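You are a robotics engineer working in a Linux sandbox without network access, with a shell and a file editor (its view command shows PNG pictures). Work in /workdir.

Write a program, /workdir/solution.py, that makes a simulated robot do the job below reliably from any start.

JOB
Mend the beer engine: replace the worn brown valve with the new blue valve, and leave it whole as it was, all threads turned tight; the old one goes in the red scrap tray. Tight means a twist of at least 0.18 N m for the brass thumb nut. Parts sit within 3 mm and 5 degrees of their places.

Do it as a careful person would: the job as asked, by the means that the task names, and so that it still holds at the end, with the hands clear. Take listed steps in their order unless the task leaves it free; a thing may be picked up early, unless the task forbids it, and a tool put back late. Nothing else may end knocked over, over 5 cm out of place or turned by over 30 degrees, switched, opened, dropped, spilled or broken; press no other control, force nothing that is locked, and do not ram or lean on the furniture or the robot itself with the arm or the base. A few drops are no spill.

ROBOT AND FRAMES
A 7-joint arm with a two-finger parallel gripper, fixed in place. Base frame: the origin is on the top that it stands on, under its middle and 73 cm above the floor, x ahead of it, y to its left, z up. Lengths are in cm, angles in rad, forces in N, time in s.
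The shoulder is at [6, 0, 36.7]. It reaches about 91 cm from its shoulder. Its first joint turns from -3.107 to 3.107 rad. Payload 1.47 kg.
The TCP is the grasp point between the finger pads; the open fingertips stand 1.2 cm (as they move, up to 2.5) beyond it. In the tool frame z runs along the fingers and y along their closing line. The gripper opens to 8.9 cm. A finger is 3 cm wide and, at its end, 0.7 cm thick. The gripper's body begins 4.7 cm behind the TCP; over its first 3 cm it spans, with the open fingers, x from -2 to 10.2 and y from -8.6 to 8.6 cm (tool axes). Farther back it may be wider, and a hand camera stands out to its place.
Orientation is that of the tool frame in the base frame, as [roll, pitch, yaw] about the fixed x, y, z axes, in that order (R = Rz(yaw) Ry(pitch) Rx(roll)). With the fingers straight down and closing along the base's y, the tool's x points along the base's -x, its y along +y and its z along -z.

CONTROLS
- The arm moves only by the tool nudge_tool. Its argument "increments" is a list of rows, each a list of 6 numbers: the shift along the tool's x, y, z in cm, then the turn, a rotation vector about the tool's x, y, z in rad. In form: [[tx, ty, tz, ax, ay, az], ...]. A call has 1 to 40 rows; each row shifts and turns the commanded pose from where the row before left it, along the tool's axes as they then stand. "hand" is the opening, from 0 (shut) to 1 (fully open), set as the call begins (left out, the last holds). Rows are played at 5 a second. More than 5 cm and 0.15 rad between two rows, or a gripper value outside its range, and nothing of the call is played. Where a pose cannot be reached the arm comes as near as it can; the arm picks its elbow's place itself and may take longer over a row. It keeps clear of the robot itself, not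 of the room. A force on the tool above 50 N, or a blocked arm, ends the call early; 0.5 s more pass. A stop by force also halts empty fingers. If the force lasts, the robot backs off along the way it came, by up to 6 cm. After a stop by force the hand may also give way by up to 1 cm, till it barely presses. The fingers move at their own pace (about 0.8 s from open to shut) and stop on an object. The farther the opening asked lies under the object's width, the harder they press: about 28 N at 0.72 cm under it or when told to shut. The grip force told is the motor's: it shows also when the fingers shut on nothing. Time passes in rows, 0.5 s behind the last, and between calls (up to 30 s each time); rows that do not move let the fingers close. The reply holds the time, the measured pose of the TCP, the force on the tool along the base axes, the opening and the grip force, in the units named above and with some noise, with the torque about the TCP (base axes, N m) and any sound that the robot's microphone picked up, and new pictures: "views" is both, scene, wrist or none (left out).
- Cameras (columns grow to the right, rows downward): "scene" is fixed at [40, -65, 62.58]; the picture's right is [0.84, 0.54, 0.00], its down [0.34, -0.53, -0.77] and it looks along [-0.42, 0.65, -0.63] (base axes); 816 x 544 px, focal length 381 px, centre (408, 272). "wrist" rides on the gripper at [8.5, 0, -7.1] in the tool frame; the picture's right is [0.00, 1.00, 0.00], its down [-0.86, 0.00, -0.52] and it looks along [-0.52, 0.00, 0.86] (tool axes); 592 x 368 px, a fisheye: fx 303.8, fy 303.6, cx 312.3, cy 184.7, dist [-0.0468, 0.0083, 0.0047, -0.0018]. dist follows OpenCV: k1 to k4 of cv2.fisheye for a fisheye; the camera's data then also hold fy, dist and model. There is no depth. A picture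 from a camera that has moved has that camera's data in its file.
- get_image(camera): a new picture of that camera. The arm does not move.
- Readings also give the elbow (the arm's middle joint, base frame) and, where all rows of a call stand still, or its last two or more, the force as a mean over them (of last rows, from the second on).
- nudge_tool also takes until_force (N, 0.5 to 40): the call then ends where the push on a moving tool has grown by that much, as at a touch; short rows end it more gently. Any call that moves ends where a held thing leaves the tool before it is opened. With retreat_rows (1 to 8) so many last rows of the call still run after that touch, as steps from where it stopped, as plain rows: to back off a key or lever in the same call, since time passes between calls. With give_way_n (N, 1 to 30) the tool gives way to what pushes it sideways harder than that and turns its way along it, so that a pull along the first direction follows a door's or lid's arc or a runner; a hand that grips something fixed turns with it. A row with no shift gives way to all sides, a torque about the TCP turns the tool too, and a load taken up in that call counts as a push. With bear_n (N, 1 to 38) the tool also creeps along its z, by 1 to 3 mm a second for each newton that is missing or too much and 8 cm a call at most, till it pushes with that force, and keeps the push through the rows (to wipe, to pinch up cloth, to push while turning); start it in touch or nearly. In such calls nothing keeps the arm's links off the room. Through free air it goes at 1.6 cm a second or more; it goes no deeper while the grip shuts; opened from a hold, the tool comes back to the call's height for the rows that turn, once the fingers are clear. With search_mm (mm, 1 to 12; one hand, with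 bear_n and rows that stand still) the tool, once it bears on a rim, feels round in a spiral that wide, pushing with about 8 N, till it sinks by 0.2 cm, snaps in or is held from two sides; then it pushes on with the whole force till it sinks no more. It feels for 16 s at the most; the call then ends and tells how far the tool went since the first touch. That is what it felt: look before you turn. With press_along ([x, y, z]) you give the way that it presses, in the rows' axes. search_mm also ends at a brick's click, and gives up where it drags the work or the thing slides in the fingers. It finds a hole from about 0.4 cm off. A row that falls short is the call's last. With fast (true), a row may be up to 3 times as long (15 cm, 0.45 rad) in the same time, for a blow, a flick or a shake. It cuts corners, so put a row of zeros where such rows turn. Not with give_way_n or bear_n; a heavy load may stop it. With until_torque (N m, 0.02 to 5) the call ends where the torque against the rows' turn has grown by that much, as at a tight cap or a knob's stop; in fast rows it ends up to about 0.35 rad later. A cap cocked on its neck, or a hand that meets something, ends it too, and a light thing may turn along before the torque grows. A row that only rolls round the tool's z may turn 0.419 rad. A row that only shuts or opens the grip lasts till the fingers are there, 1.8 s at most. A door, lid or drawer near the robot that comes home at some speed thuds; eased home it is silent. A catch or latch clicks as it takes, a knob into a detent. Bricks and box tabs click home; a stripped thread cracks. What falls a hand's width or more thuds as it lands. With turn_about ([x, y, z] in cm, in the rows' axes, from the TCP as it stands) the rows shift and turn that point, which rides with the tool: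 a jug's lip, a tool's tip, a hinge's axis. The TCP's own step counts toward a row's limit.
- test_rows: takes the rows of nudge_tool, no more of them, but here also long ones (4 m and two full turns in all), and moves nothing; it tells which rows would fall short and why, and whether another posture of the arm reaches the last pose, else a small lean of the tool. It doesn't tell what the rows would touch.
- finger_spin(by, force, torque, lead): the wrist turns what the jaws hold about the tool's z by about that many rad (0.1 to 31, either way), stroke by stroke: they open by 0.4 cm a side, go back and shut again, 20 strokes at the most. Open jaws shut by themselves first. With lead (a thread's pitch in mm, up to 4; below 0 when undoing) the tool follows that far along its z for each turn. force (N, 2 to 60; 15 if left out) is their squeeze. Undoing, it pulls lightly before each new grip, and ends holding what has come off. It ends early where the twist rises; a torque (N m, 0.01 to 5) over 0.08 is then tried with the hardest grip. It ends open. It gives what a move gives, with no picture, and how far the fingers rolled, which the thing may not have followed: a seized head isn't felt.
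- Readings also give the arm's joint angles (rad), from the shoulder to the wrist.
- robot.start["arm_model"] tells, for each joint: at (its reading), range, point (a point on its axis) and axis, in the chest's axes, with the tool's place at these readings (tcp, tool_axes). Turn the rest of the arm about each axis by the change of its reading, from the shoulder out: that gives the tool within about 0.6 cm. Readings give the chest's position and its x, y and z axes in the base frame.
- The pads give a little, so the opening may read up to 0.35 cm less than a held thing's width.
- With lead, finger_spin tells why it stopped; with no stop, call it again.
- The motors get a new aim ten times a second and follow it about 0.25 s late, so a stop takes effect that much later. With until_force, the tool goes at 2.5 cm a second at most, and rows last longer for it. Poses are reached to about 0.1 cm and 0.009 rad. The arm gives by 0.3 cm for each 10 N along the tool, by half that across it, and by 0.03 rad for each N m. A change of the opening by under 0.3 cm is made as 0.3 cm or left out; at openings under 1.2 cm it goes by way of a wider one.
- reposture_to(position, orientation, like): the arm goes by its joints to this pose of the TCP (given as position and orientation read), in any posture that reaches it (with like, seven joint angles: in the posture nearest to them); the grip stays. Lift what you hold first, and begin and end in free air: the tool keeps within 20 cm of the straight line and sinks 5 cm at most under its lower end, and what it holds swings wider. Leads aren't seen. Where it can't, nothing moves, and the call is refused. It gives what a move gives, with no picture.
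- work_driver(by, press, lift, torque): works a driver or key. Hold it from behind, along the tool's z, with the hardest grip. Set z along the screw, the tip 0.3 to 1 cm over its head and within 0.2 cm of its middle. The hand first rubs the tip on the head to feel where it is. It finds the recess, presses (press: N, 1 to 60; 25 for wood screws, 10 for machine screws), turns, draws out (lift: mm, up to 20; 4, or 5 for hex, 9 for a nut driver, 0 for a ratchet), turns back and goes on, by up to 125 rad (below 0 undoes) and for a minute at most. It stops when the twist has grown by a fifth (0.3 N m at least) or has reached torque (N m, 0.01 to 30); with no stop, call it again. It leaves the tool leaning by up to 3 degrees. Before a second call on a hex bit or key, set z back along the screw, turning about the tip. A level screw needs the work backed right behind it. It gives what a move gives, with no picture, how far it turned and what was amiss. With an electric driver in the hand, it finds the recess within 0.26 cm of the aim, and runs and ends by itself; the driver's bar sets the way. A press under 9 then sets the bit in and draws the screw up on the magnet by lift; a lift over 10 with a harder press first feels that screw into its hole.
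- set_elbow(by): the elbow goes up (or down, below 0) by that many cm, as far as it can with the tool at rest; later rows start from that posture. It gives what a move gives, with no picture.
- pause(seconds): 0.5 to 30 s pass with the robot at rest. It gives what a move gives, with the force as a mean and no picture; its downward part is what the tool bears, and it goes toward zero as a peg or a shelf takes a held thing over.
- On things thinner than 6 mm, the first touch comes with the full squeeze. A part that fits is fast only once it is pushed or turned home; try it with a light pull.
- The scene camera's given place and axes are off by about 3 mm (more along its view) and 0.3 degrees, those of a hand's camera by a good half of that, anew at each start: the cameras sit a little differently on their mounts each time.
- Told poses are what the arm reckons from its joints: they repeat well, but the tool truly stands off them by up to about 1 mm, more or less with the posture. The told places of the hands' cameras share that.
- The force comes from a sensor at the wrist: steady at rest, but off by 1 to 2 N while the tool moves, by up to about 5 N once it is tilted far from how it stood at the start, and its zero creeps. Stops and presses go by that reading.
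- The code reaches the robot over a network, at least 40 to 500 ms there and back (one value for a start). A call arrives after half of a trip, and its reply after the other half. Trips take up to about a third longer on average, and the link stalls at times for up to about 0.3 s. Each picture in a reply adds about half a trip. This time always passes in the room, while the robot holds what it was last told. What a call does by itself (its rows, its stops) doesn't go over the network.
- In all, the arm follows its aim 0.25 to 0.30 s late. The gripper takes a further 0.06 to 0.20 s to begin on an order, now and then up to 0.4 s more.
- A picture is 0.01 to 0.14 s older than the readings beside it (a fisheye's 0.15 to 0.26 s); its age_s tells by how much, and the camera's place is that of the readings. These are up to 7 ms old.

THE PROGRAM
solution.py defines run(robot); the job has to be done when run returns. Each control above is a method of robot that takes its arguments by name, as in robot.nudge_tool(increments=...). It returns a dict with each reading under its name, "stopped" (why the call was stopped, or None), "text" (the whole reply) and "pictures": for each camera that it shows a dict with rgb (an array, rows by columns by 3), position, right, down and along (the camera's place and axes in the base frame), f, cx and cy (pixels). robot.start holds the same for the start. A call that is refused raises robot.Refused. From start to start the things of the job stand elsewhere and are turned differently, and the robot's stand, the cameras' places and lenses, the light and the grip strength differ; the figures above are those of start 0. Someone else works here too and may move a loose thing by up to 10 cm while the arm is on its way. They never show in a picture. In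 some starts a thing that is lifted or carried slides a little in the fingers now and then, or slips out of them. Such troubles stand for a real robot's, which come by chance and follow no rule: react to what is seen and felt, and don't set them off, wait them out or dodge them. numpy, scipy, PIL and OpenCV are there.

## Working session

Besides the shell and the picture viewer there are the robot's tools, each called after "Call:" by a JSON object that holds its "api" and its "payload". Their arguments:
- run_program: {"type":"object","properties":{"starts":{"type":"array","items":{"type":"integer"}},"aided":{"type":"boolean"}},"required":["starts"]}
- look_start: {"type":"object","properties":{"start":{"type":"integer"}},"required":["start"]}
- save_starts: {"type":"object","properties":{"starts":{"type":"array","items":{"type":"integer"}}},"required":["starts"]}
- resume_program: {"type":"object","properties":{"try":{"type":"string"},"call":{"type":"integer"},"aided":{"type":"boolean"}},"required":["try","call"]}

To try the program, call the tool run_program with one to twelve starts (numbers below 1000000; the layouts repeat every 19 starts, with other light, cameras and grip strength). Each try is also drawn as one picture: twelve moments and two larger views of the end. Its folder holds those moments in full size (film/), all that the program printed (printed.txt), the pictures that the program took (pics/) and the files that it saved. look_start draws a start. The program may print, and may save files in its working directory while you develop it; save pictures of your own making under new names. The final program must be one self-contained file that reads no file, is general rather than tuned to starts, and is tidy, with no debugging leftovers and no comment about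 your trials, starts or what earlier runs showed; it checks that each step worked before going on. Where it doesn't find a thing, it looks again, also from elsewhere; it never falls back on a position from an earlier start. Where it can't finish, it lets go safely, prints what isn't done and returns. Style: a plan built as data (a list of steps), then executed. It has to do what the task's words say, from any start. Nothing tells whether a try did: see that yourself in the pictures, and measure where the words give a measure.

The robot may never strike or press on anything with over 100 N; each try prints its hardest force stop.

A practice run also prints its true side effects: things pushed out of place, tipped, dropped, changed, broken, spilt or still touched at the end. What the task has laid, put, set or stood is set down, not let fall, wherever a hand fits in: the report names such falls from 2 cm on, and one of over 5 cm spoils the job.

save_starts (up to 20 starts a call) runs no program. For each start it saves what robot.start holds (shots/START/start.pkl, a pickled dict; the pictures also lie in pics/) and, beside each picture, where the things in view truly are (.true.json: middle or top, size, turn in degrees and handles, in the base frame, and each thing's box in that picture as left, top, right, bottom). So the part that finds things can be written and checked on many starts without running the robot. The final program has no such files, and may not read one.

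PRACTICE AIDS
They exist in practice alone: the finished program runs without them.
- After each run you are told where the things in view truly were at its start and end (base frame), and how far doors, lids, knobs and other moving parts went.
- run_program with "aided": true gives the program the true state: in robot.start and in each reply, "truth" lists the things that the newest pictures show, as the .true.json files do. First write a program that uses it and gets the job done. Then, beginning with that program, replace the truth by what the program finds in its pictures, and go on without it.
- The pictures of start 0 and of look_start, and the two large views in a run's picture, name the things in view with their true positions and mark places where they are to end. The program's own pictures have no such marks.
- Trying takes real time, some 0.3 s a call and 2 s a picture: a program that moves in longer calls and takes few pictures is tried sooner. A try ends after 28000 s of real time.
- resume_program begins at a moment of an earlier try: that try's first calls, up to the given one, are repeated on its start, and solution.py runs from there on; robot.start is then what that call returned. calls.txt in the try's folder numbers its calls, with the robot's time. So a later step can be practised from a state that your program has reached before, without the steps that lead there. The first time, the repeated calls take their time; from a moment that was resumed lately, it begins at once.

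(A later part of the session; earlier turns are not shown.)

```bash
cd /workdir && wc -l src/*.py && cat exp/x301.py && cat src/arm.py
```

```text
   263 src/arm.py
   137 src/bench.py
    56 src/dev.py
   260 src/fit.py
    73 src/head.py
  1117 src/job.py
    72 src/parts.py
   123 src/view.py
  2101 total
def run(robot):
    robot = Logged(robot); arm = Arm(robot)
    def show(tag): print(tag, np.round(arm.place, 2).tolist(), np.round(arm.reading['joint angles'], 2).tolist(), 'reach' in arm.reading['text'], arm.reading['stopped'])
    arm.jaws(4.2); arm.to_height(34)
    p = np.array([25.4, 5.7, 0]); yaw = 0.0
    arm.go_round(np.array([36, 5.7, 34.]), 0.0)
    for side in (1, -1):
        arm.go_round(np.array([36, 5.7, 30.]), 0.0); arm.untwist()
        arm.go_round(np.array([32, 5.7 + 4 * side, 22]), yaw)
        arm.go_round(at_height(p, 19), yaw); show('over %s' % side)
        for k in range(2):
            arm.line(at_height(p, arm.aim[2])); arm.to_height(15.7, 1.0, until_force=4); arm.settle(at_height(p, 15.7), tool_axes(yaw))
            arm.to_height(14.88, 0.1, until_force=4); show('  entered')
            if arm.place[2] < 15.0: break
            print(arm.swap_elbow()); show('  swapped')
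        arm.to_height(30)

# ---------------------------------------------------------------- the arm

FULL_OPENING = 8.89
PAD_MIDDLE = 1.5                # the pads bear this far beyond the TCP
WRIST = 24.7                    # the wrist's middle lies this far behind the TCP
WRIST_REACH = (23.0, 66.0)      # and between these level distances from the shoulder
SLIGHT_LEAN = 0.35              # up to this lean the arm keeps its usual posture
OVER_ALL = 35.0                 # from this height the tool may sink by 5 cm anywhere over the bench
WRIST_SWING = 2.6               # the camera's side may point this far off straight outward


def tool_axes(yaw, lean=0.0):
    """Fingers down with the camera's side toward `yaw`; a lean tips the wrist toward that side."""
    x, z = np.cos(lean) * heading(yaw) - np.sin(lean) * UP, -np.sin(lean) * heading(yaw) - np.cos(lean) * UP
    return np.column_stack([x, np.cross(z, x), z])


def outward(place):
    return bearing(place[:2] - SHOULDER[:2])


def wrist_at(place, axes):
    return place - WRIST * axes[:, 2]


def cramp(place, axes):
    """By how much the wrist is nearer to the shoulder than the arm's usual posture allows."""
    return max(WRIST_REACH[0] - apart(wrist_at(place, axes), SHOULDER), 0.0)


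def within_reach(place, axes):
    """Whether the wrist stays clear of the arm's own shoulder and of the end of its roll."""
    wrist, (least, most) = wrist_at(place, axes), WRIST_REACH
    return least < apart(wrist, SHOULDER) < most and abs(wrap(bearing(axes[:, 0]) - outward(wrist))) < WRIST_SWING


def fingertips(opening):
    """How far beyond the TCP the fingers end."""
    return np.interp(opening, [2.8, 5.6, 8.9], [2.53, 2.2, 1.2])


def hand_blocks(opening):
    """The hand as blocks that reach back along the tool: (least x, greatest x, half width, foremost z)."""
    tip, jaw = fingertips(opening), opening / 2
    return [(-1.5, 1.5, jaw + 1.2, tip), (-1.7, 1.7, jaw + 2.9, tip - 2.6), (-2.0, 2.0, 6.0 + 0.3 * opening, -2.3),
            (-2.0, 3.8, 5.3, -4.3), (-5.6, 0.0, 1.9, -8.0), (3.7, 8.5, 1.5, -8.8), (7.0, 10.9, 1.5, -6.4),
            (-5.0, 5.0, 5.0, -12.0)]


def nearby(points, place, axes):
    return points[np.abs(points[:, :2] - place[:2]).max(1) < 15 + 18 * np.hypot(*axes[2, :2])]


def gap_to(points, blocks):
    """The least gap between points in the tool's axes and blocks that ride with it."""
    (x, y, z), (x0, x1, width, front) = points.T[..., None], np.array(blocks).T
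    return float(np.maximum(np.maximum(x0 - x, x - x1), np.maximum(np.abs(y) - width, z - front)).min(initial=5.0))


def clearance(points, place, axes, blocks):
    """The least gap between the points of things and the blocks as the tool comes straight down to a pose."""
    points = nearby(points, place, axes)
    if abs(axes[2, 0]) > 0.05:
        points = np.concatenate([points[points[:, 2] > drop] - drop * UP for drop in range(0, 14, 2)])
    return gap_to((points - place) @ axes, blocks)


def hang(axes, blocks):
    """How far the blocks reach down below the TCP."""
    x0, x1, width, front = np.array(blocks).T
    down = -axes[2]
    return float((np.maximum(x0 * down[0], x1 * down[0]) + width * abs(down[1]) + front * down[2]).max())


def headroom(points, place, axes, blocks, gap):
    """The least height of the TCP over a place that leaves a gap between the blocks and the points or the bench."""
    x, y, z = ((nearby(points, place, axes) - at_height(place, 0)) @ axes).T[..., None]
    x0, x1, width, front = np.array(blocks).T
    sin, cos = -axes[2, 0] or 1e-9, -axes[2, 2]
    enters, leaves = np.sort([(x0 - gap - x) / sin, (x1 + gap - x) / sin], axis=0)
    leaves = np.minimum(leaves, (front + gap - z) / cos)
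    return float(leaves[(np.abs(y) < width + gap) & (enters < leaves)].max(initial=hang(axes, blocks) + gap))


def path_through(stations, step):
    """Poses along a way through stations, each [reach, azimuth, height, the tool's swing off outward, lean]."""
    path = []
    for start, end in zip(stations, stations[1:]):
        change = end - start
        length = np.linalg.norm([change[0], change[1] * max(start[0], end[0]), change[2]])
        count = int(max(length / step, np.hypot(change[1] + change[3], change[4]) / 0.13)) + 1
        path += [(SHOULDER + reach * heading(azimuth) + z * UP, tool_axes(azimuth + swing, lean))
                 for reach, azimuth, z, swing, lean in np.linspace(start, end, count + 1)[1:]]
    return path


class Arm:
    """Moves the tool between poses. Rows carry on from the commanded pose, so that is kept as the aim."""

    def __init__(self, robot):
        self.robot, self.reading = robot, robot.start
        self.opening = self.width
        self.mount = np.zeros(6)
        self.aim, self.aim_axes = self.place, self.axes

    place = property(lambda self: np.array(self.reading["position"], float))
    axes = property(lambda self: Rotation.from_euler("xyz", self.reading["orientation"]).as_matrix())
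    yaw = property(lambda self: bearing(self.aim_axes[:, 0]))
    lean = property(lambda self: float(np.arcsin(-self.aim_axes[2, 0])))
    width = property(lambda self: self.reading["width"])
    force = property(lambda self: np.array(self.reading.get("mean force", self.reading["wrist_force"]), float))
    twist = property(lambda self: self.reading["ft_torque"][2])

    def rows_for(self, path):
        """The rows that lead along a path of (place, axes), and the pose that they end at once they are rounded."""
        rows, place, axes = [], self.aim, self.aim_axes
        for next_place, next_axes in path:
            shift = np.round(axes.T @ (next_place - place), 2)
            spin = np.round(Rotation.from_matrix(axes.T @ next_axes).as_rotvec(), 3)
            rows.append([*shift.tolist(), *spin.tolist()])
            place, axes = place + axes @ shift, axes @ turn(spin)
        return rows, place, axes

    def can_reach(self, over, place, axes):
        """Asks the robot whether the tool can go across to over a pose, and down to it."""
        path = path_through([self.station(), self.station(over, bearing(axes[:, 0]))], 5.0)[::-3][::-1]
        rows = self.rows_for(path + [(over, axes), (place, axes)])[0]
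        return "every row is in reach" in self.robot.test_rows(increments=rows)["text"]

    def can_lean(self, place, axes):
        """Whether the tool can come down to a pose that is within reach; only a steep lean is in doubt."""
        return abs(np.arcsin(axes[2, 0])) < SLIGHT_LEAN or self.can_reach(place + 8 * UP, place, axes)

    def follow(self, path, rest=0, **options):
        """Plays a path of (place, axes). False if it was cut short; a blocked arm is freed by raising its elbow."""
        path = path + [path[-1] if path else (self.aim, self.aim_axes)] * rest
        while path:
            rows, place, axes = self.rows_for(path[:40])
            self.reading = self.robot.nudge_tool(increments=rows, **options)
            stopped = self.reading["stopped"]
            if stopped and "blocked" in stopped:
                self.reading = {**self.robot.set_elbow(by=30), "stopped": stopped}
            if stopped or "out of reach" in self.reading["text"]:
                self.aim, self.aim_axes = self.place, self.axes
                return False
            self.aim, self.aim_axes, path = place, axes, path[40:]
        return True

    def line(self, place, axes=None, step=3.0, rest=0, **options):
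        spin = Rotation.from_matrix(self.aim_axes.T @ (self.aim_axes if axes is None else axes)).as_rotvec()
        count = int(max(np.linalg.norm(place - self.aim) / step, np.linalg.norm(spin) / 0.14)) + 1
        return self.follow([(self.aim + (place - self.aim) * s, self.aim_axes @ turn(spin * s))
                            for s in np.arange(1, count + 1) / count], rest, **options)

    def to_height(self, z, step=3.0, **options):
        """Straight up or down. False if it was stopped on the way."""
        aim, axes = self.aim, self.aim_axes
        arrived = self.line(at_height(aim, z), step=step, **options)
        if not arrived and self.reading["stopped"]:
            self.aim, self.aim_axes = at_height(aim, self.place[2]), axes
        return arrived

    def level(self):
        """Takes out a sideways tilt, so that the jaws close level."""
        return abs(self.aim_axes[2, 1]) < 0.04 or self.line(self.aim, tool_axes(self.yaw, self.lean))

    def station(self, place=None, yaw=0.0, lean=0.0):
        """The aim as a station; or a pose as one that is reached without passing the end of the wrist's roll."""
        azimuth = outward(self.aim)
        if place is None:
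            roll = self.reading["joint angles"][6]
            return np.array([apart(self.aim, SHOULDER), azimuth, self.aim[2],
                             wrap(self.yaw - azimuth + roll) - roll, self.lean])
        return np.array([apart(place, SHOULDER), azimuth + wrap(outward(place) - azimuth), place[2],
                         wrap(yaw - outward(place)), lean])

    def swing_to(self, swing):
        """How far the tool has to roll to point this far off outward."""
        return swing - self.station()[3]

    def route(self, place, yaw, lean=0.0):
        """Stations to a pose. The tool turns and leans so far out that the elbow need not swing aside for it."""
        start, end = self.station(), self.station(place, yaw, lean)
        for reach in (0, 30, 35, 40, 45):
            out, back = (np.r_[max(station[0], reach), station[1:]] for station in (start, end))
            cramps = [cramp(*pose) for pose in path_through([out, out, back], 3.0)]
            if max(cramps) < max(cramps[0], cramps[-1]) + 0.5:
                break
        return [start] + [out] * bool(reach > start[0]) + [back] * bool(reach > end[0]) + [end]

    def go_round(self, place, yaw, lean=0.0, **options):
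        """Moves round the arm's base to a pose."""
        return self.follow(path_through(self.route(place, yaw, lean), 3.0), **options)

    def roll(self, angle, rise=0.0, step=0.41, **options):
        """Turns the upright tool about its own axis, anticlockwise from above."""
        aim, yaw, count = self.aim, self.yaw, int(abs(angle) / step) + 1
        arrived = self.follow([(aim + rise * s * UP, tool_axes(yaw + angle * s))
                               for s in np.arange(1, count + 1) / count], **options)
        if not arrived:
            self.aim, self.aim_axes = at_height(aim, self.place[2]), tool_axes(self.yaw)
        return arrived

    def settle(self, place, axes=None, play=0.025):
        """Goes to a pose and works off what the joints' friction leaves over."""
        axes = self.aim_axes if axes is None else axes
        if not self.line(place, axes, rest=1):
            return False
        for _ in range(4):
            miss, tilt = place - self.place, Rotation.from_matrix(axes @ self.axes.T)
            if np.linalg.norm(miss) < play and tilt.magnitude() < play / 8:
                break
            if not self.line(self.aim + miss, tilt.as_matrix() @ self.aim_axes, rest=1):
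                return False
        self.aim, self.aim_axes = place, axes
        return True

    def jaws(self, opening):
        """Opens or shuts the fingers and waits until they stand."""
        self.opening = opening
        self.follow([], 1, hand=min(opening / FULL_OPENING, 1.0))
        for _ in range(4):
            before = self.width
            if abs(before - opening) < 0.2 or self.reading["grasp_force"] > 10:
                break
            self.follow([], 1)
            if abs(self.width - before) < 0.05:
                break

    def reposture(self, z, like):
        """Goes up to a height, and there into the posture nearest to some joint angles. False if it is stopped."""
        if z > self.aim[2] + 0.5 and not self.to_height(z) and self.reading["stopped"]:
            return False
        orientation = Rotation.from_matrix(self.aim_axes).as_euler("xyz").tolist()
        with suppress(self.robot.Refused):
            self.reading = self.robot.reposture_to(position=self.aim.tolist(), orientation=orientation,
                                                   like=[float(angle) for angle in like])
        if self.reading["stopped"]:
            self.aim, self.aim_axes = self.place, self.axes
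        return not self.reading["stopped"]

    def untwist(self):
        """Brings back an elbow that has wandered sideways, or a wrist that has flipped over. False if it is stopped.

        The tool sinks and swings about in this, the more the greater the twist, so it goes up first."""
        joints, azimuth = self.reading["joint angles"], outward(self.aim)
        twist = max(abs(joints[2]), abs(joints[4]) * (abs(joints[4]) > 1.5))
        if twist < 0.25 or apart(self.aim, SHOULDER) < 24 or abs(self.lean) > SLIGHT_LEAN:
            return True
        z = min(self.aim[2] + np.interp(twist, [0.4, 1.0, 1.4], [0, 5, 16]), OVER_ALL)
        return self.reposture(z, [azimuth, joints[1], 0.0, joints[3], 0.0, abs(joints[5]), wrap(azimuth - self.yaw)])

    def swap_elbow(self):
        """Swings the elbow over to the other side, for when the robot's own mast is in its way on this one."""
        azimuth = outward(self.aim)
        straight = np.array([azimuth, 0, 0, 0, 0, 0, wrap(azimuth - self.yaw)])
        mirrored = 2 * straight + np.multiply(self.reading["joint angles"], [-1, 1, -1, 1, -1, 1, -1])
        return self.reposture(self.aim[2] + 10, mirrored)

    def look(self):
        return View(self.robot.get_image(camera="wrist")["pictures"]["wrist"], self.mount)
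```

```bash
cd /workdir && sed -n 1,420p src/job.py
```

```text
# ---------------------------------------------------------------- the job

SEEN = 0.42                     # a likeness above this counts as the thing
FAINT = 0.33                    # one above this does if nothing better turns up
GONE = 0.25                     # one under this means that it is not where it should be
TIGHT = 0.28                    # N m to which the nuts are done up
STROKE = 2.3                    # a nut is turned from this far on one side of outward to as far on the other
EASED = 3.5                     # with this opening the fingers turn round a nut and clear the gland
STACK = ("near nut", "far nut", "top plate", "piston", "barrel")    # in the order in which they come off
YAWS = np.arange(-18, 18) * np.pi / 18
LEANS = sorted(np.r_[np.arange(-11, 7) / 10, 0.65], key=abs)        # at which the hand still clears the bench
LOOKOUTS = ((4, 0.0), (0, 1.7), (0, -1.7), (-12, -1.7), (-12, 0.0), (-12, 1.7), (12, 2.4), (20, 1.7), (20, 0.0),
            (20, -1.7), (12, -2.4))     # for a search: (how far on along the bench, the tool's swing off outward)
PROBES = [np.zeros(3)] + [radius * heading(2 * np.pi * k / count)
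                          for radius, count in ((0.08, 6), (0.16, 12), (0.25, 16)) for k in range(count)]


def tip_toward(pose, yaw):
    """How far a thing's top is tipped toward a heading."""
    axis = axes_of(pose)[:, 2]
    return float(np.arctan2(axis @ heading(yaw), axis[2]))


def way_down(kind, upright, tip):
    """(lean of the tool, tip of the part) for putting down, as near to standing as the hand can, a part that was
    picked up at a tip and that would stand with the tool at a lean of `upright`."""
    for new_tip in (0.0, kind.on_side, -kind.on_side, tip):
        lean = wrap(upright + new_tip)
        if min(LEANS) - 0.1 < lean < max(LEANS) + 0.1:
            break
    return float(np.clip(lean, min(LEANS), max(LEANS))), new_tip


def grip_place(kind, pose, yaw, lean):
    """Where the TCP is in a grip that keeps the fingers off the ground, as the part lies and once it is put down."""
    def least(angle):
        return 0.15 + 1.5 * abs(np.sin(angle)) + (fingertips(kind.width) - PAD_MIDDLE) * np.cos(angle)

    tip = tip_toward(pose, yaw)
    next_lean, next_tip = way_down(kind, lean - tip, tip)
    usual = kind.grip - PAD_MIDDLE
    pads = placed(UP * (min(usual, kind.height - 0.6) if next_tip else max(usual, least(next_lean))), pose)
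    pads[2] = max(pads[2], placed(shape(kind), pose)[:, 2].min() + least(lean))
    return pads - PAD_MIDDLE * tool_axes(yaw, lean)[:, 2]


def grip_lines(kind):
    """The lines along which jaws can shut on a part, in its own axes: (middle, direction, width, spare depth)."""
    for radius, low, high in kind.body:
        count = int((high - low) / 2) + 1
        for z in low + (np.arange(count) + 0.5) * (high - low) / count:
            yield from ((z * UP, way, 2 * radius, 0.6) for way in heading(YAWS))
        if high < FULL_OPENING:
            yield from ((high / 2 * UP, way, high, radius - 0.3) for way in (UP, -UP))
    if kind.slab:
        _, y, z = kind.slab
        for x, side in product((-3, 0, 3), (1, -1)):
            yield np.array([x, 0, z / 2]), np.array([0, side, 0]), 2 * y, 0.9


def any_grips(kind, pose, points):
    """(cost, place, axes, the kind with that grip's widths) for grips from any slant, coming in along the tool."""
    own = placed(shape(kind), pose)
    points = points[np.linalg.norm(points - middle(kind, pose), axis=1) < 28]
    for centre, way, width, depth in grip_lines(kind):
        centre, y = placed(centre, pose), axes_of(pose) @ way
        z = unit(y[2] * y - UP)
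        taken = replace(kind, width=width, opening=min(width + 1.3, FULL_OPENING),
                        squeeze=max(width - kind.width + kind.squeeze, 0))
        blocks = hand_blocks(taken.opening)
        for lean, back, aside in product(np.arange(-7, 8) / 10, np.arange(0, depth + 0.01, 0.3), (0, -0.7, 0.7)):
            axes = np.column_stack([np.cross(y, z), y, z]) @ turn([0, lean, 0])
            place = centre + axes @ [aside, 0, 1.0 - back - fingertips(width)]
            grounded = place[2] - hang(axes, blocks) < own[:, 2].min() + 0.1
            if axes[2, 2] > -0.75 or grounded or not within_reach(place, axes):
                continue
            local = (own - place) @ axes
            if gap_to(local[(np.abs(local[:, 1]) > width / 2 + 0.15) | (local[:, 2] < -3.8)], blocks) > 0.2:
                gap = gap_to((points - place) @ axes, blocks)
                slant, lever = np.arccos(min(-axes[2, 2], 1)), apart(centre, middle(kind, pose))
                cost = (0.6 * slant + 0.3 * back / depth + 0.3 * abs(aside) + 0.04 * lever
                        - min(gap, 1.2) - 2 * min(gap, 0) - (taken.opening - width))
                if gap > -0.5:
                    yield cost, place, axes, taken


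@dataclass
class Hold:
    """A thing in the hand."""
    thing: Thing
    kind: Kind                  # with the widths of this grip
    foot: np.ndarray            # in the tool's axes
    axes: np.ndarray            # in the tool's axes
    lean: float                 # of the tool when the thing is upright, or when it lies as it lay if `tip` is None
    tip: float = None           # of the thing as it was picked up
    seen: np.ndarray = None     # where the picture put the foot when it was last known
    balked: bool = False        # whether it has met something on being put down

    @property
    def block(self):
        """The block that it fills, with a margin beyond it for sliding."""
        x, y, z = (shape(self.kind) @ self.axes.T + self.foot).T
        return x.min(), x.max(), np.abs(y).max(), z.max() + 1.0

    @property
    def further_slide(self):
        """How far a tall thing may slide beyond that margin."""
        return max(min(self.kind.height / 4, 2.0) - 1.0, 0.0)

    def yaw_for(self, pose):
        return bearing(axes_of(pose) @ self.axes[0])


class Job:
    def __init__(self, robot):
        self.robot, self.arm = robot, Arm(robot)
        self.frame = self.bench = self.hold = None
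        self.views, self.things, self.homes = [], {}, {}
        self.rebuilding = self.jolted = False

    # ---- getting about

    def obstacles(self, *but):
        others = [placed(shape(thing.kind), thing.pose) for thing in self.things.values()
                  if thing.pose is not None and thing not in but]
        return np.concatenate([self.bench.fixtures] + others)

    def cross(self, place, yaw, lean, opening):
        """Takes the empty hand up and across to over a place. False if that is beyond the arm."""
        arm, points = self.arm, self.obstacles()
        blocks = hand_blocks(max(arm.width, opening or 0))
        path = path_through(arm.route(place, yaw, lean), 1.0)
        z = max(place[2], 19.0, *(headroom(points, *pose, blocks, 1.4) for pose in path))
        self.rise(z)
        options = {} if opening is None else {"hand": opening / FULL_OPENING}
        arrived = arm.untwist() and arm.go_round(at_height(place, z), yaw, lean, **options)
        self.expect(not arm.reading["stopped"], "the hand meets something on its way")
        return arrived

    def travel(self, place, yaw, lean=0.0, opening=None):
        """Like `cross`; if the arm cannot lean on the way, it goes upright and leans once it is there."""
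        if not self.cross(place, yaw, lean, opening):
            self.cross(place, yaw, 0.0, opening)
            self.expect(self.cross(place, yaw, lean, opening), "the arm cannot get across")

    def carry(self, place, yaw, lean=0.0):
        """Takes the held thing over a place, never below it, keeping it low and well inside the bench's edge."""
        arm, points = self.arm, self.obstacles() + self.hold.further_slide * UP
        blocks = hand_blocks(arm.width) + [self.hold.block]

        def laid_out(stations):
            path = [(arm.aim, arm.aim_axes)] + path_through([station * [1, 1, 0, 1, 1] for station in stations], 1.0)
            cramps = np.array([cramp(*pose) for pose in path])
            least = np.maximum([headroom(points, *pose, blocks, 1.0) for pose in path], 19.0 * (cramps > 0.5))
            least[0], least[-1] = max(least[0], arm.aim[2]), max(least[-1], place[2])
            rows = np.arange(len(path))
            heights = (least - 2.0 * np.maximum(np.abs(rows - rows[:, None]) - 1, 0)).max(1)
            fall, edge = heights - blocks[-1][3], self.bench.edge_from(np.array([point for point, _ in path]))
            needless = np.maximum(cramps - cramps[[0, -1]].max(), 0)
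            cost = np.sum(1 + (fall / 3) ** 2 + 2 * np.maximum(6 + 1.2 * fall - edge, 0) + 10 * needless ** 2)
            return cost, [(at_height(point, z), axes) for (point, axes), z in zip(path, heights)]

        order = 1 if apart(arm.aim, self.frame) < apart(place, self.frame) else -1
        ways = [placed(np.array(way), self.frame) for x in (-14, -7, 0, 7, 14) for y in (-11, -8, -5, 5, 8, 11)
                for way in ([(x, y, 0)], [(0, y, 0), (x, y, 0)][::order])[:2 if x else 1]]
        slants = {(round(arm.yaw, 2), round(arm.lean, 2)), (round(wrap(yaw), 2), round(lean, 2))}
        detours = [[arm.station(corner, *slant) for corner in way] for way in ways for slant in slants
                   if all(within_reach(corner, tool_axes(*slant)) for corner in way)]
        start, *direct, end = arm.route(place, yaw, lean)
        path = min((laid_out([start, *via, end]) for via in [direct] + detours), key=lambda way: way[0])[1]
        note('carry', len(path), np.array([p[2] - self.hold.foot[2] for p, _ in path[::3]]))  #D
        self.rise(path[0][0][2])
        arrived = arm.follow(path[1:])
        self.check_hold()
        return arrived

    def expect(self, went_well, complaint):
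        self.check_hold()
        if not went_well:
            raise Trouble(complaint)

    def rise(self, z):
        """Straight up. If the wrist comes to the end of its bend, an empty hand gives up its lean on the way."""
        arm = self.arm
        risen = arm.aim[2] > z - 0.1 or arm.to_height(z, 1.5 if self.hold else 3.0)
        if not (risen or self.hold or arm.reading["stopped"]):
            risen = arm.line(at_height(arm.aim, z), tool_axes(arm.yaw), 1.5)
        self.expect(risen, "the arm cannot rise")
        self.expect(arm.level(), "the hand cannot be set level")

    def sink(self, z):
        """Down through what should be free air; False if something is in the way."""
        return self.arm.to_height(z, 1.0, until_force=4)

    def view_from(self, place, yaw):
        if self.bench:
            self.travel(place, yaw, opening=FULL_OPENING)
            place = at_height(place, max(place[2], headroom(self.obstacles(), place, tool_axes(yaw),
                                                            hand_blocks(FULL_OPENING), 1.4)))
        self.expect(self.arm.go_round(place, yaw, rest=2), "the arm cannot get to a viewpoint")
        return self.arm.look()

    # ---- finding the engine and its surroundings

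    def find_engine(self):
        arm = self.arm
        self.rise(34.0)
        start, views = arm.aim, [View(picture) for picture in self.robot.start["pictures"].values()]
        for swing in (None, -2.4, -1.2, 0.0, 1.2, 2.4):
            if swing is not None:
                views.append(self.view_from(start, outward(start) + swing))
            for place, _ in engine_guesses(views, SHOULDER, 62):
                facing = np.clip(wrap(bearing(start - place) - outward(start)), -WRIST_SWING, WRIST_SWING)
                views.append(self.view_from(start, outward(start) + facing))
                if self.sight_nuts(views[-1], place, 0.3):
                    return
        raise Trouble("the engine is not to be seen")

    def sight_nuts(self, view, near, least):
        """Sets the engine's frame from a view if that shows two nuts the right way apart near a place."""
        place, yaw = engine_guesses([view], near, 12, 1)[0]
        nuts = [locate(view, NUT, pose_at(place + side * ROD_X * heading(yaw), NUT.home), 1.0) for side in (-1, 1)]
        note('sight', place, yaw, [(n[0][:2], n[1]) for n in nuts])  #D
        if min(score for _, score in nuts) < least or abs(apart(nuts[0][0], nuts[1][0]) - 2 * ROD_X) > 0.5:
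            return False
        self.set_frame(nuts[0][0], nuts[1][0])
        return True

    def set_frame(self, one, other):
        near, far = sorted((one[:2], other[:2]), key=lambda place: apart(place, SHOULDER))
        self.frame = pose_at((near + far) / 2, 0, bearing(far - near))
        self.homes = {"near nut": near, "far nut": far}

    def measure_engine(self):
        """Looks at the nuts from all round, which tells both where they are and how the camera sits."""
        arm = self.arm
        self.view_from(at_height(self.frame, arm.aim[2]), self.frame[3])
        self.expect(arm.untwist(), "the hand meets something on its way")
        if not self.sight_nuts(self.view_from(at_height(self.frame, 27), self.frame[3]), self.frame, SEEN):
            raise Trouble("the engine is not where it was seen")
        centre, straight = at_height(self.frame, 0), outward(self.frame)
        close = [self.view_from(centre + 18.5 * UP, straight + swing) for swing in (2.2, 1.1, 0.0, -1.1, -2.2)]
        self.rise(32.0)
        self.views = [self.view_from(centre + 32 * UP, self.frame[3] + swing) for swing in (-np.pi / 2, np.pi / 2, 0.0)]
        for _ in range(2):
            arm.mount, nuts = calibrate(close, self.views, list(self.homes.values()))
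            self.set_frame(*nuts)
        self.views += close
        note('mount', arm.mount, 'frame', self.frame)  #D

    def survey_bench(self):
        self.things = {name: Thing(name, kind, pose_at(self.homes.get(name, self.frame), kind.home, self.frame[3]))
                       for name, kind in (("near nut", NUT), ("far nut", NUT), ("top plate", PLATE), ("piston", PISTON),
                                          ("barrel", BARREL), ("old valve", OLD_VALVE))}
        along = heading(self.frame[3])
        beyond = min(26.0, 62 - apart(self.frame, SHOULDER))
        self.views.append(self.view_from(at_height(self.frame, 32) + beyond * along, self.frame[3]))
        self.bench = Bench(self.frame, self.views)
        for name, kind in (("new valve", NEW_VALVE), ("tray", TRAY)):
            self.things[name] = Thing(name, kind)
            self.seek(self.things[name], self.frame, 45, self.views)
        note('leaflet', self.bench.leaflet, [(t.name, t.pose) for t in self.things.values()][-2:])  #D

    def viewpoints(self, near):
        """(place, yaw) of the hand for looking at a place from several sides, and then at the bench round it."""
        x, y, _ = self.bench.local(at_height(near, 0))
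        for ahead, swing in LOOKOUTS:
            place = placed(np.array([x + ahead, np.clip(y, -6, 6), 27.0]), self.frame)
            reach = apart(place, SHOULDER)
            place += heading(outward(place)) * (np.clip(reach, 25, 62) - reach)
            yield place, outward(place) + swing

    def seek(self, thing, near, half, views=()):
        """Finds a coloured thing that stands on the bench: in the views at hand, else in new ones from all round."""
        def best_of(some):
            return max(((pose, score) for view in some for pose, score in sightings(view, thing.kind, near, half)
                        if not self.bench.behind_leaflet(self.bench.local(pose[:3]))),
                       key=lambda sighting: sighting[1], default=(None, 0.0))

        thing.pose, thing.last, (pose, score) = None, near, best_of(views)
        for viewpoint in self.viewpoints(near):
            if score > 0.62:
                break
            pose, score = max((pose, score), best_of([self.view_from(*viewpoint)]), key=lambda sighting: sighting[1])
        note('seek', thing.name, pose, score)  #D
        if score < 0.52:
            raise Trouble(f"the {thing.name} is not to be seen standing on the bench")
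        thing.pose = pose

    def resting_places(self, thing, near, half):
        """Places near a point on which a part may have come to rest: the bench, the engine, or its own seat."""
        kind, plate = thing.kind, self.things["top plate"].pose
        places = lattice(near, half, 0.25 if kind.paint else 0.5, 0.3).reshape(-1, 3)
        places = places[~self.bench.behind_leaflet(self.bench.local(places))]
        for pose, z in [(self.frame, BLOCK_TOP)] + [(plate, PLATE.slab[2])] * (plate is not None):
            over = (np.abs((places - pose[:3]) @ axes_of(pose))[:, :2] < [6.0, 3.1]).all(1) & (places[:, 2] == 0.3)
            places = np.concatenate([places, places[over] + (pose[2] + z - 0.3) * UP])
        seats = [at_height(home, z) for home in (self.homes.values() if kind is NUT else [self.frame])
                 for z in np.arange(kind.home, kind.free, 0.4) if apart(home, near) < half + 1]
        return np.array([*places, *seats]).reshape(-1, 3)

    def credit(self, thing, pose):
        """How far a match is to be believed: less if it runs into something, or is upside down and so hides detail."""
        kind = thing.kind
        alike = [other for other in self.things.values()
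                 if other.pose is not None and {kind, other.kind} <= {NUT, OLD_VALVE}]
        if any(np.linalg.norm(middle(other.kind, other.pose) - middle(kind, pose)) < 1.6 + self.at_home(other)
               for other in alike):
            return 0.0
        others, own = (self.obstacles() - pose[:3]) @ axes_of(pose), placed(shape(kind), pose)
        clashes = within(kind, others, 0.5).any() and not self.at_home(thing, pose)
        sunk = np.clip((self.bench.ground(own) - own[:, 2]).max() - 0.2, 0, 0.4)
        return (0.7 if clashes else 1.0 - 0.75 * sunk) * (0.9 if axes_of(pose)[2, 2] < -0.9 else 1.0)

    def make_out(self, thing, views, near, half):
        """(likeness, pose), best first, for a lost part near a place."""
        kind, places = thing.kind, self.resting_places(thing, near, half)
        if kind.paint:
            around = disc_points(0.7, 1.0) + places[:, None]
            places = places[sum(painted(view, kind.paint[0], around).mean(1) > 0.25 for view in views) >= 2]
        found = fallen_poses(views, kind, places, lambda pose: self.credit(thing, pose)) if len(places) else []
        return sorted(found, key=lambda each: -each[0])

    def search(self, thing):
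        """Finds a part however it lies: from high up, first near where it was last. Each find is checked from close."""
        kind, views, checked, finds = thing.kind, [], [], []
        thing.pose, thing.last = None, thing.last if thing.pose is None else thing.pose
        viewpoints = list(self.viewpoints(thing.last))
        for some, half, enough in ((viewpoints[:3], 14, SEEN), (viewpoints[3:], 30, FAINT)):
            views += [self.view_from(*viewpoint) for viewpoint in some]
            for score, pose in self.make_out(thing, views, thing.last, half):
                centre = middle(kind, pose)
                if score < FAINT or len(checked) >= len(views) or any(apart(centre, other) < 2 for other in checked):
                    continue
                note('guess', thing.name, score, pose, truth(thing.name, centre))  #D
                checked.append(centre)
                finds += self.make_out(thing, self.views_round(kind, centre), centre, 1.5)[:1]
                note('checked', finds[-1:], finds and truth(thing.name, middle(kind, finds[-1][1])))  #D
                if finds and finds[-1][0] > SEEN:
                    break
            score, pose = max(finds, key=lambda find: find[0], default=(0, None))
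            if score > enough:
                thing.pose = self.squared(thing, pose)
                return
        raise Trouble(f"the {thing.name} is not to be found")

    def views_round(self, kind, centre):
        reach = apart(centre, SHOULDER)
        place = centre + heading(outward(centre)) * (np.clip(reach, 25, 64) - reach) + (7 + 1.2 * kind.size) * UP
        return [self.view_from(place, outward(place) + swing) for swing in (-2.1, 0.0, 2.1)]

    def squared(self, thing, pose):
        """A pose that is as good as upright made exactly so, and put on the bench or its seat if it is that near."""
        kind = thing.kind
        if np.hypot(*pose[4:]) * kind.size > 0.45:
            return pose
        levels = [0.0] if not self.at_home(thing, pose) else [NUT_RESTS if kind is NUT else kind.home]
        z = next((level for level in levels if abs(level - pose[2]) < 0.33), pose[2])
        return pose_at(middle(kind, pose), z, pose[3])

    def home_of(self, thing):
        return self.homes.get(thing.name, self.frame)

    def at_home(self, thing, pose=None):
        """Whether a thing is on or in its own seat of the engine."""
        pose = thing.pose if pose is None else pose
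        return stands(pose) and pose[2] > 1.0 and apart(pose, self.home_of(thing)) < 0.6

    def scrapped(self, thing):
        tray = self.things["tray"]
        x, y, z = (middle(thing.kind, thing.pose) - tray.pose[:3]) @ axes_of(tray.pose)
        return thing.kind is OLD_VALVE and abs(x) < TRAY.slab[0] - 1 and abs(y) < TRAY.slab[1] - 1 and z < 2.2

    @staticmethod
    def on_bench(thing):
        return not (thing.pose[2] or thing.pose[4:].any())

    # ---- choosing grips and places

    def engine_yaw(self, kind):
        """Along the tie rods; for a valve a little off, so that the camera sees past the rod."""
        return self.frame[3] + 0.24 * (kind in VALVES)

    def best_grip(self, kind, pose, points, yaws, leans=(0.0,), room=0.8, limit=np.inf):
        """(cost, yaw, lean) of the grip with most room and least turn and lean; if none costs under `limit`, that."""
        best = (limit, 0.0, 0.0)
        for lean in leans:
            for yaw in yaws:
                tip = tip_toward(pose, yaw)
                next_lean, next_tip = way_down(kind, lean - tip, tip)
                cost = (2 * abs(wrap(yaw - self.frame[3])) + sum(40 * abs(a) + 20 * a * a for a in (lean, next_lean))
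                        + 8 * bool(lean) + 200 * abs(next_tip) + 200 * abs(wrap(lean - tip + next_tip - next_lean)))
                if cost >= best[0]:
                    continue
                place, axes, blocks = self.hand_at(kind, pose, yaw, lean)
                gap = clearance(points, place, axes, blocks) if within_reach(place, axes) else 0.0
                cost += 4 * max(2.0 - gap, 0) ** 2
                if gap > room and cost < best[0] and self.arm.can_lean(place, axes):
                    best = (cost, yaw, lean)
        return best

    def usual_grip(self, kind, pose, points, room, limit=np.inf):
        """Like `best_grip`, of all those with level jaws from which the part can be stood up."""
        axis = axes_of(pose)[:, 2]
        if kind.slab:
            yaws = pose[3] + np.array([0, np.pi])
        else:
            yaws = self.frame[3] + YAWS if abs(axis[2]) > 0.97 else bearing(axis) + np.array([0, np.pi])
        return self.best_grip(kind, pose, points, yaws, LEANS, room, limit)

    def choose_grip(self, thing):
        """(yaw, lean) of the hand for a part, or None if there is no room. A barrel may be stood on either end."""
        kind, poses = thing.kind, [thing.pose]
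        if self.at_home(thing):
            return self.engine_yaw(kind), 0.0
        if is_patch(kind, thing.pose):
            poses.append(pose_of(placed(kind.height * UP, thing.pose), axes_of(thing.pose) * [1, -1, -1]))
        grips = [self.usual_grip(kind, pose, self.obstacles(thing), 0.3) for pose in poses]
        cost, yaw, lean = min(grips)
```

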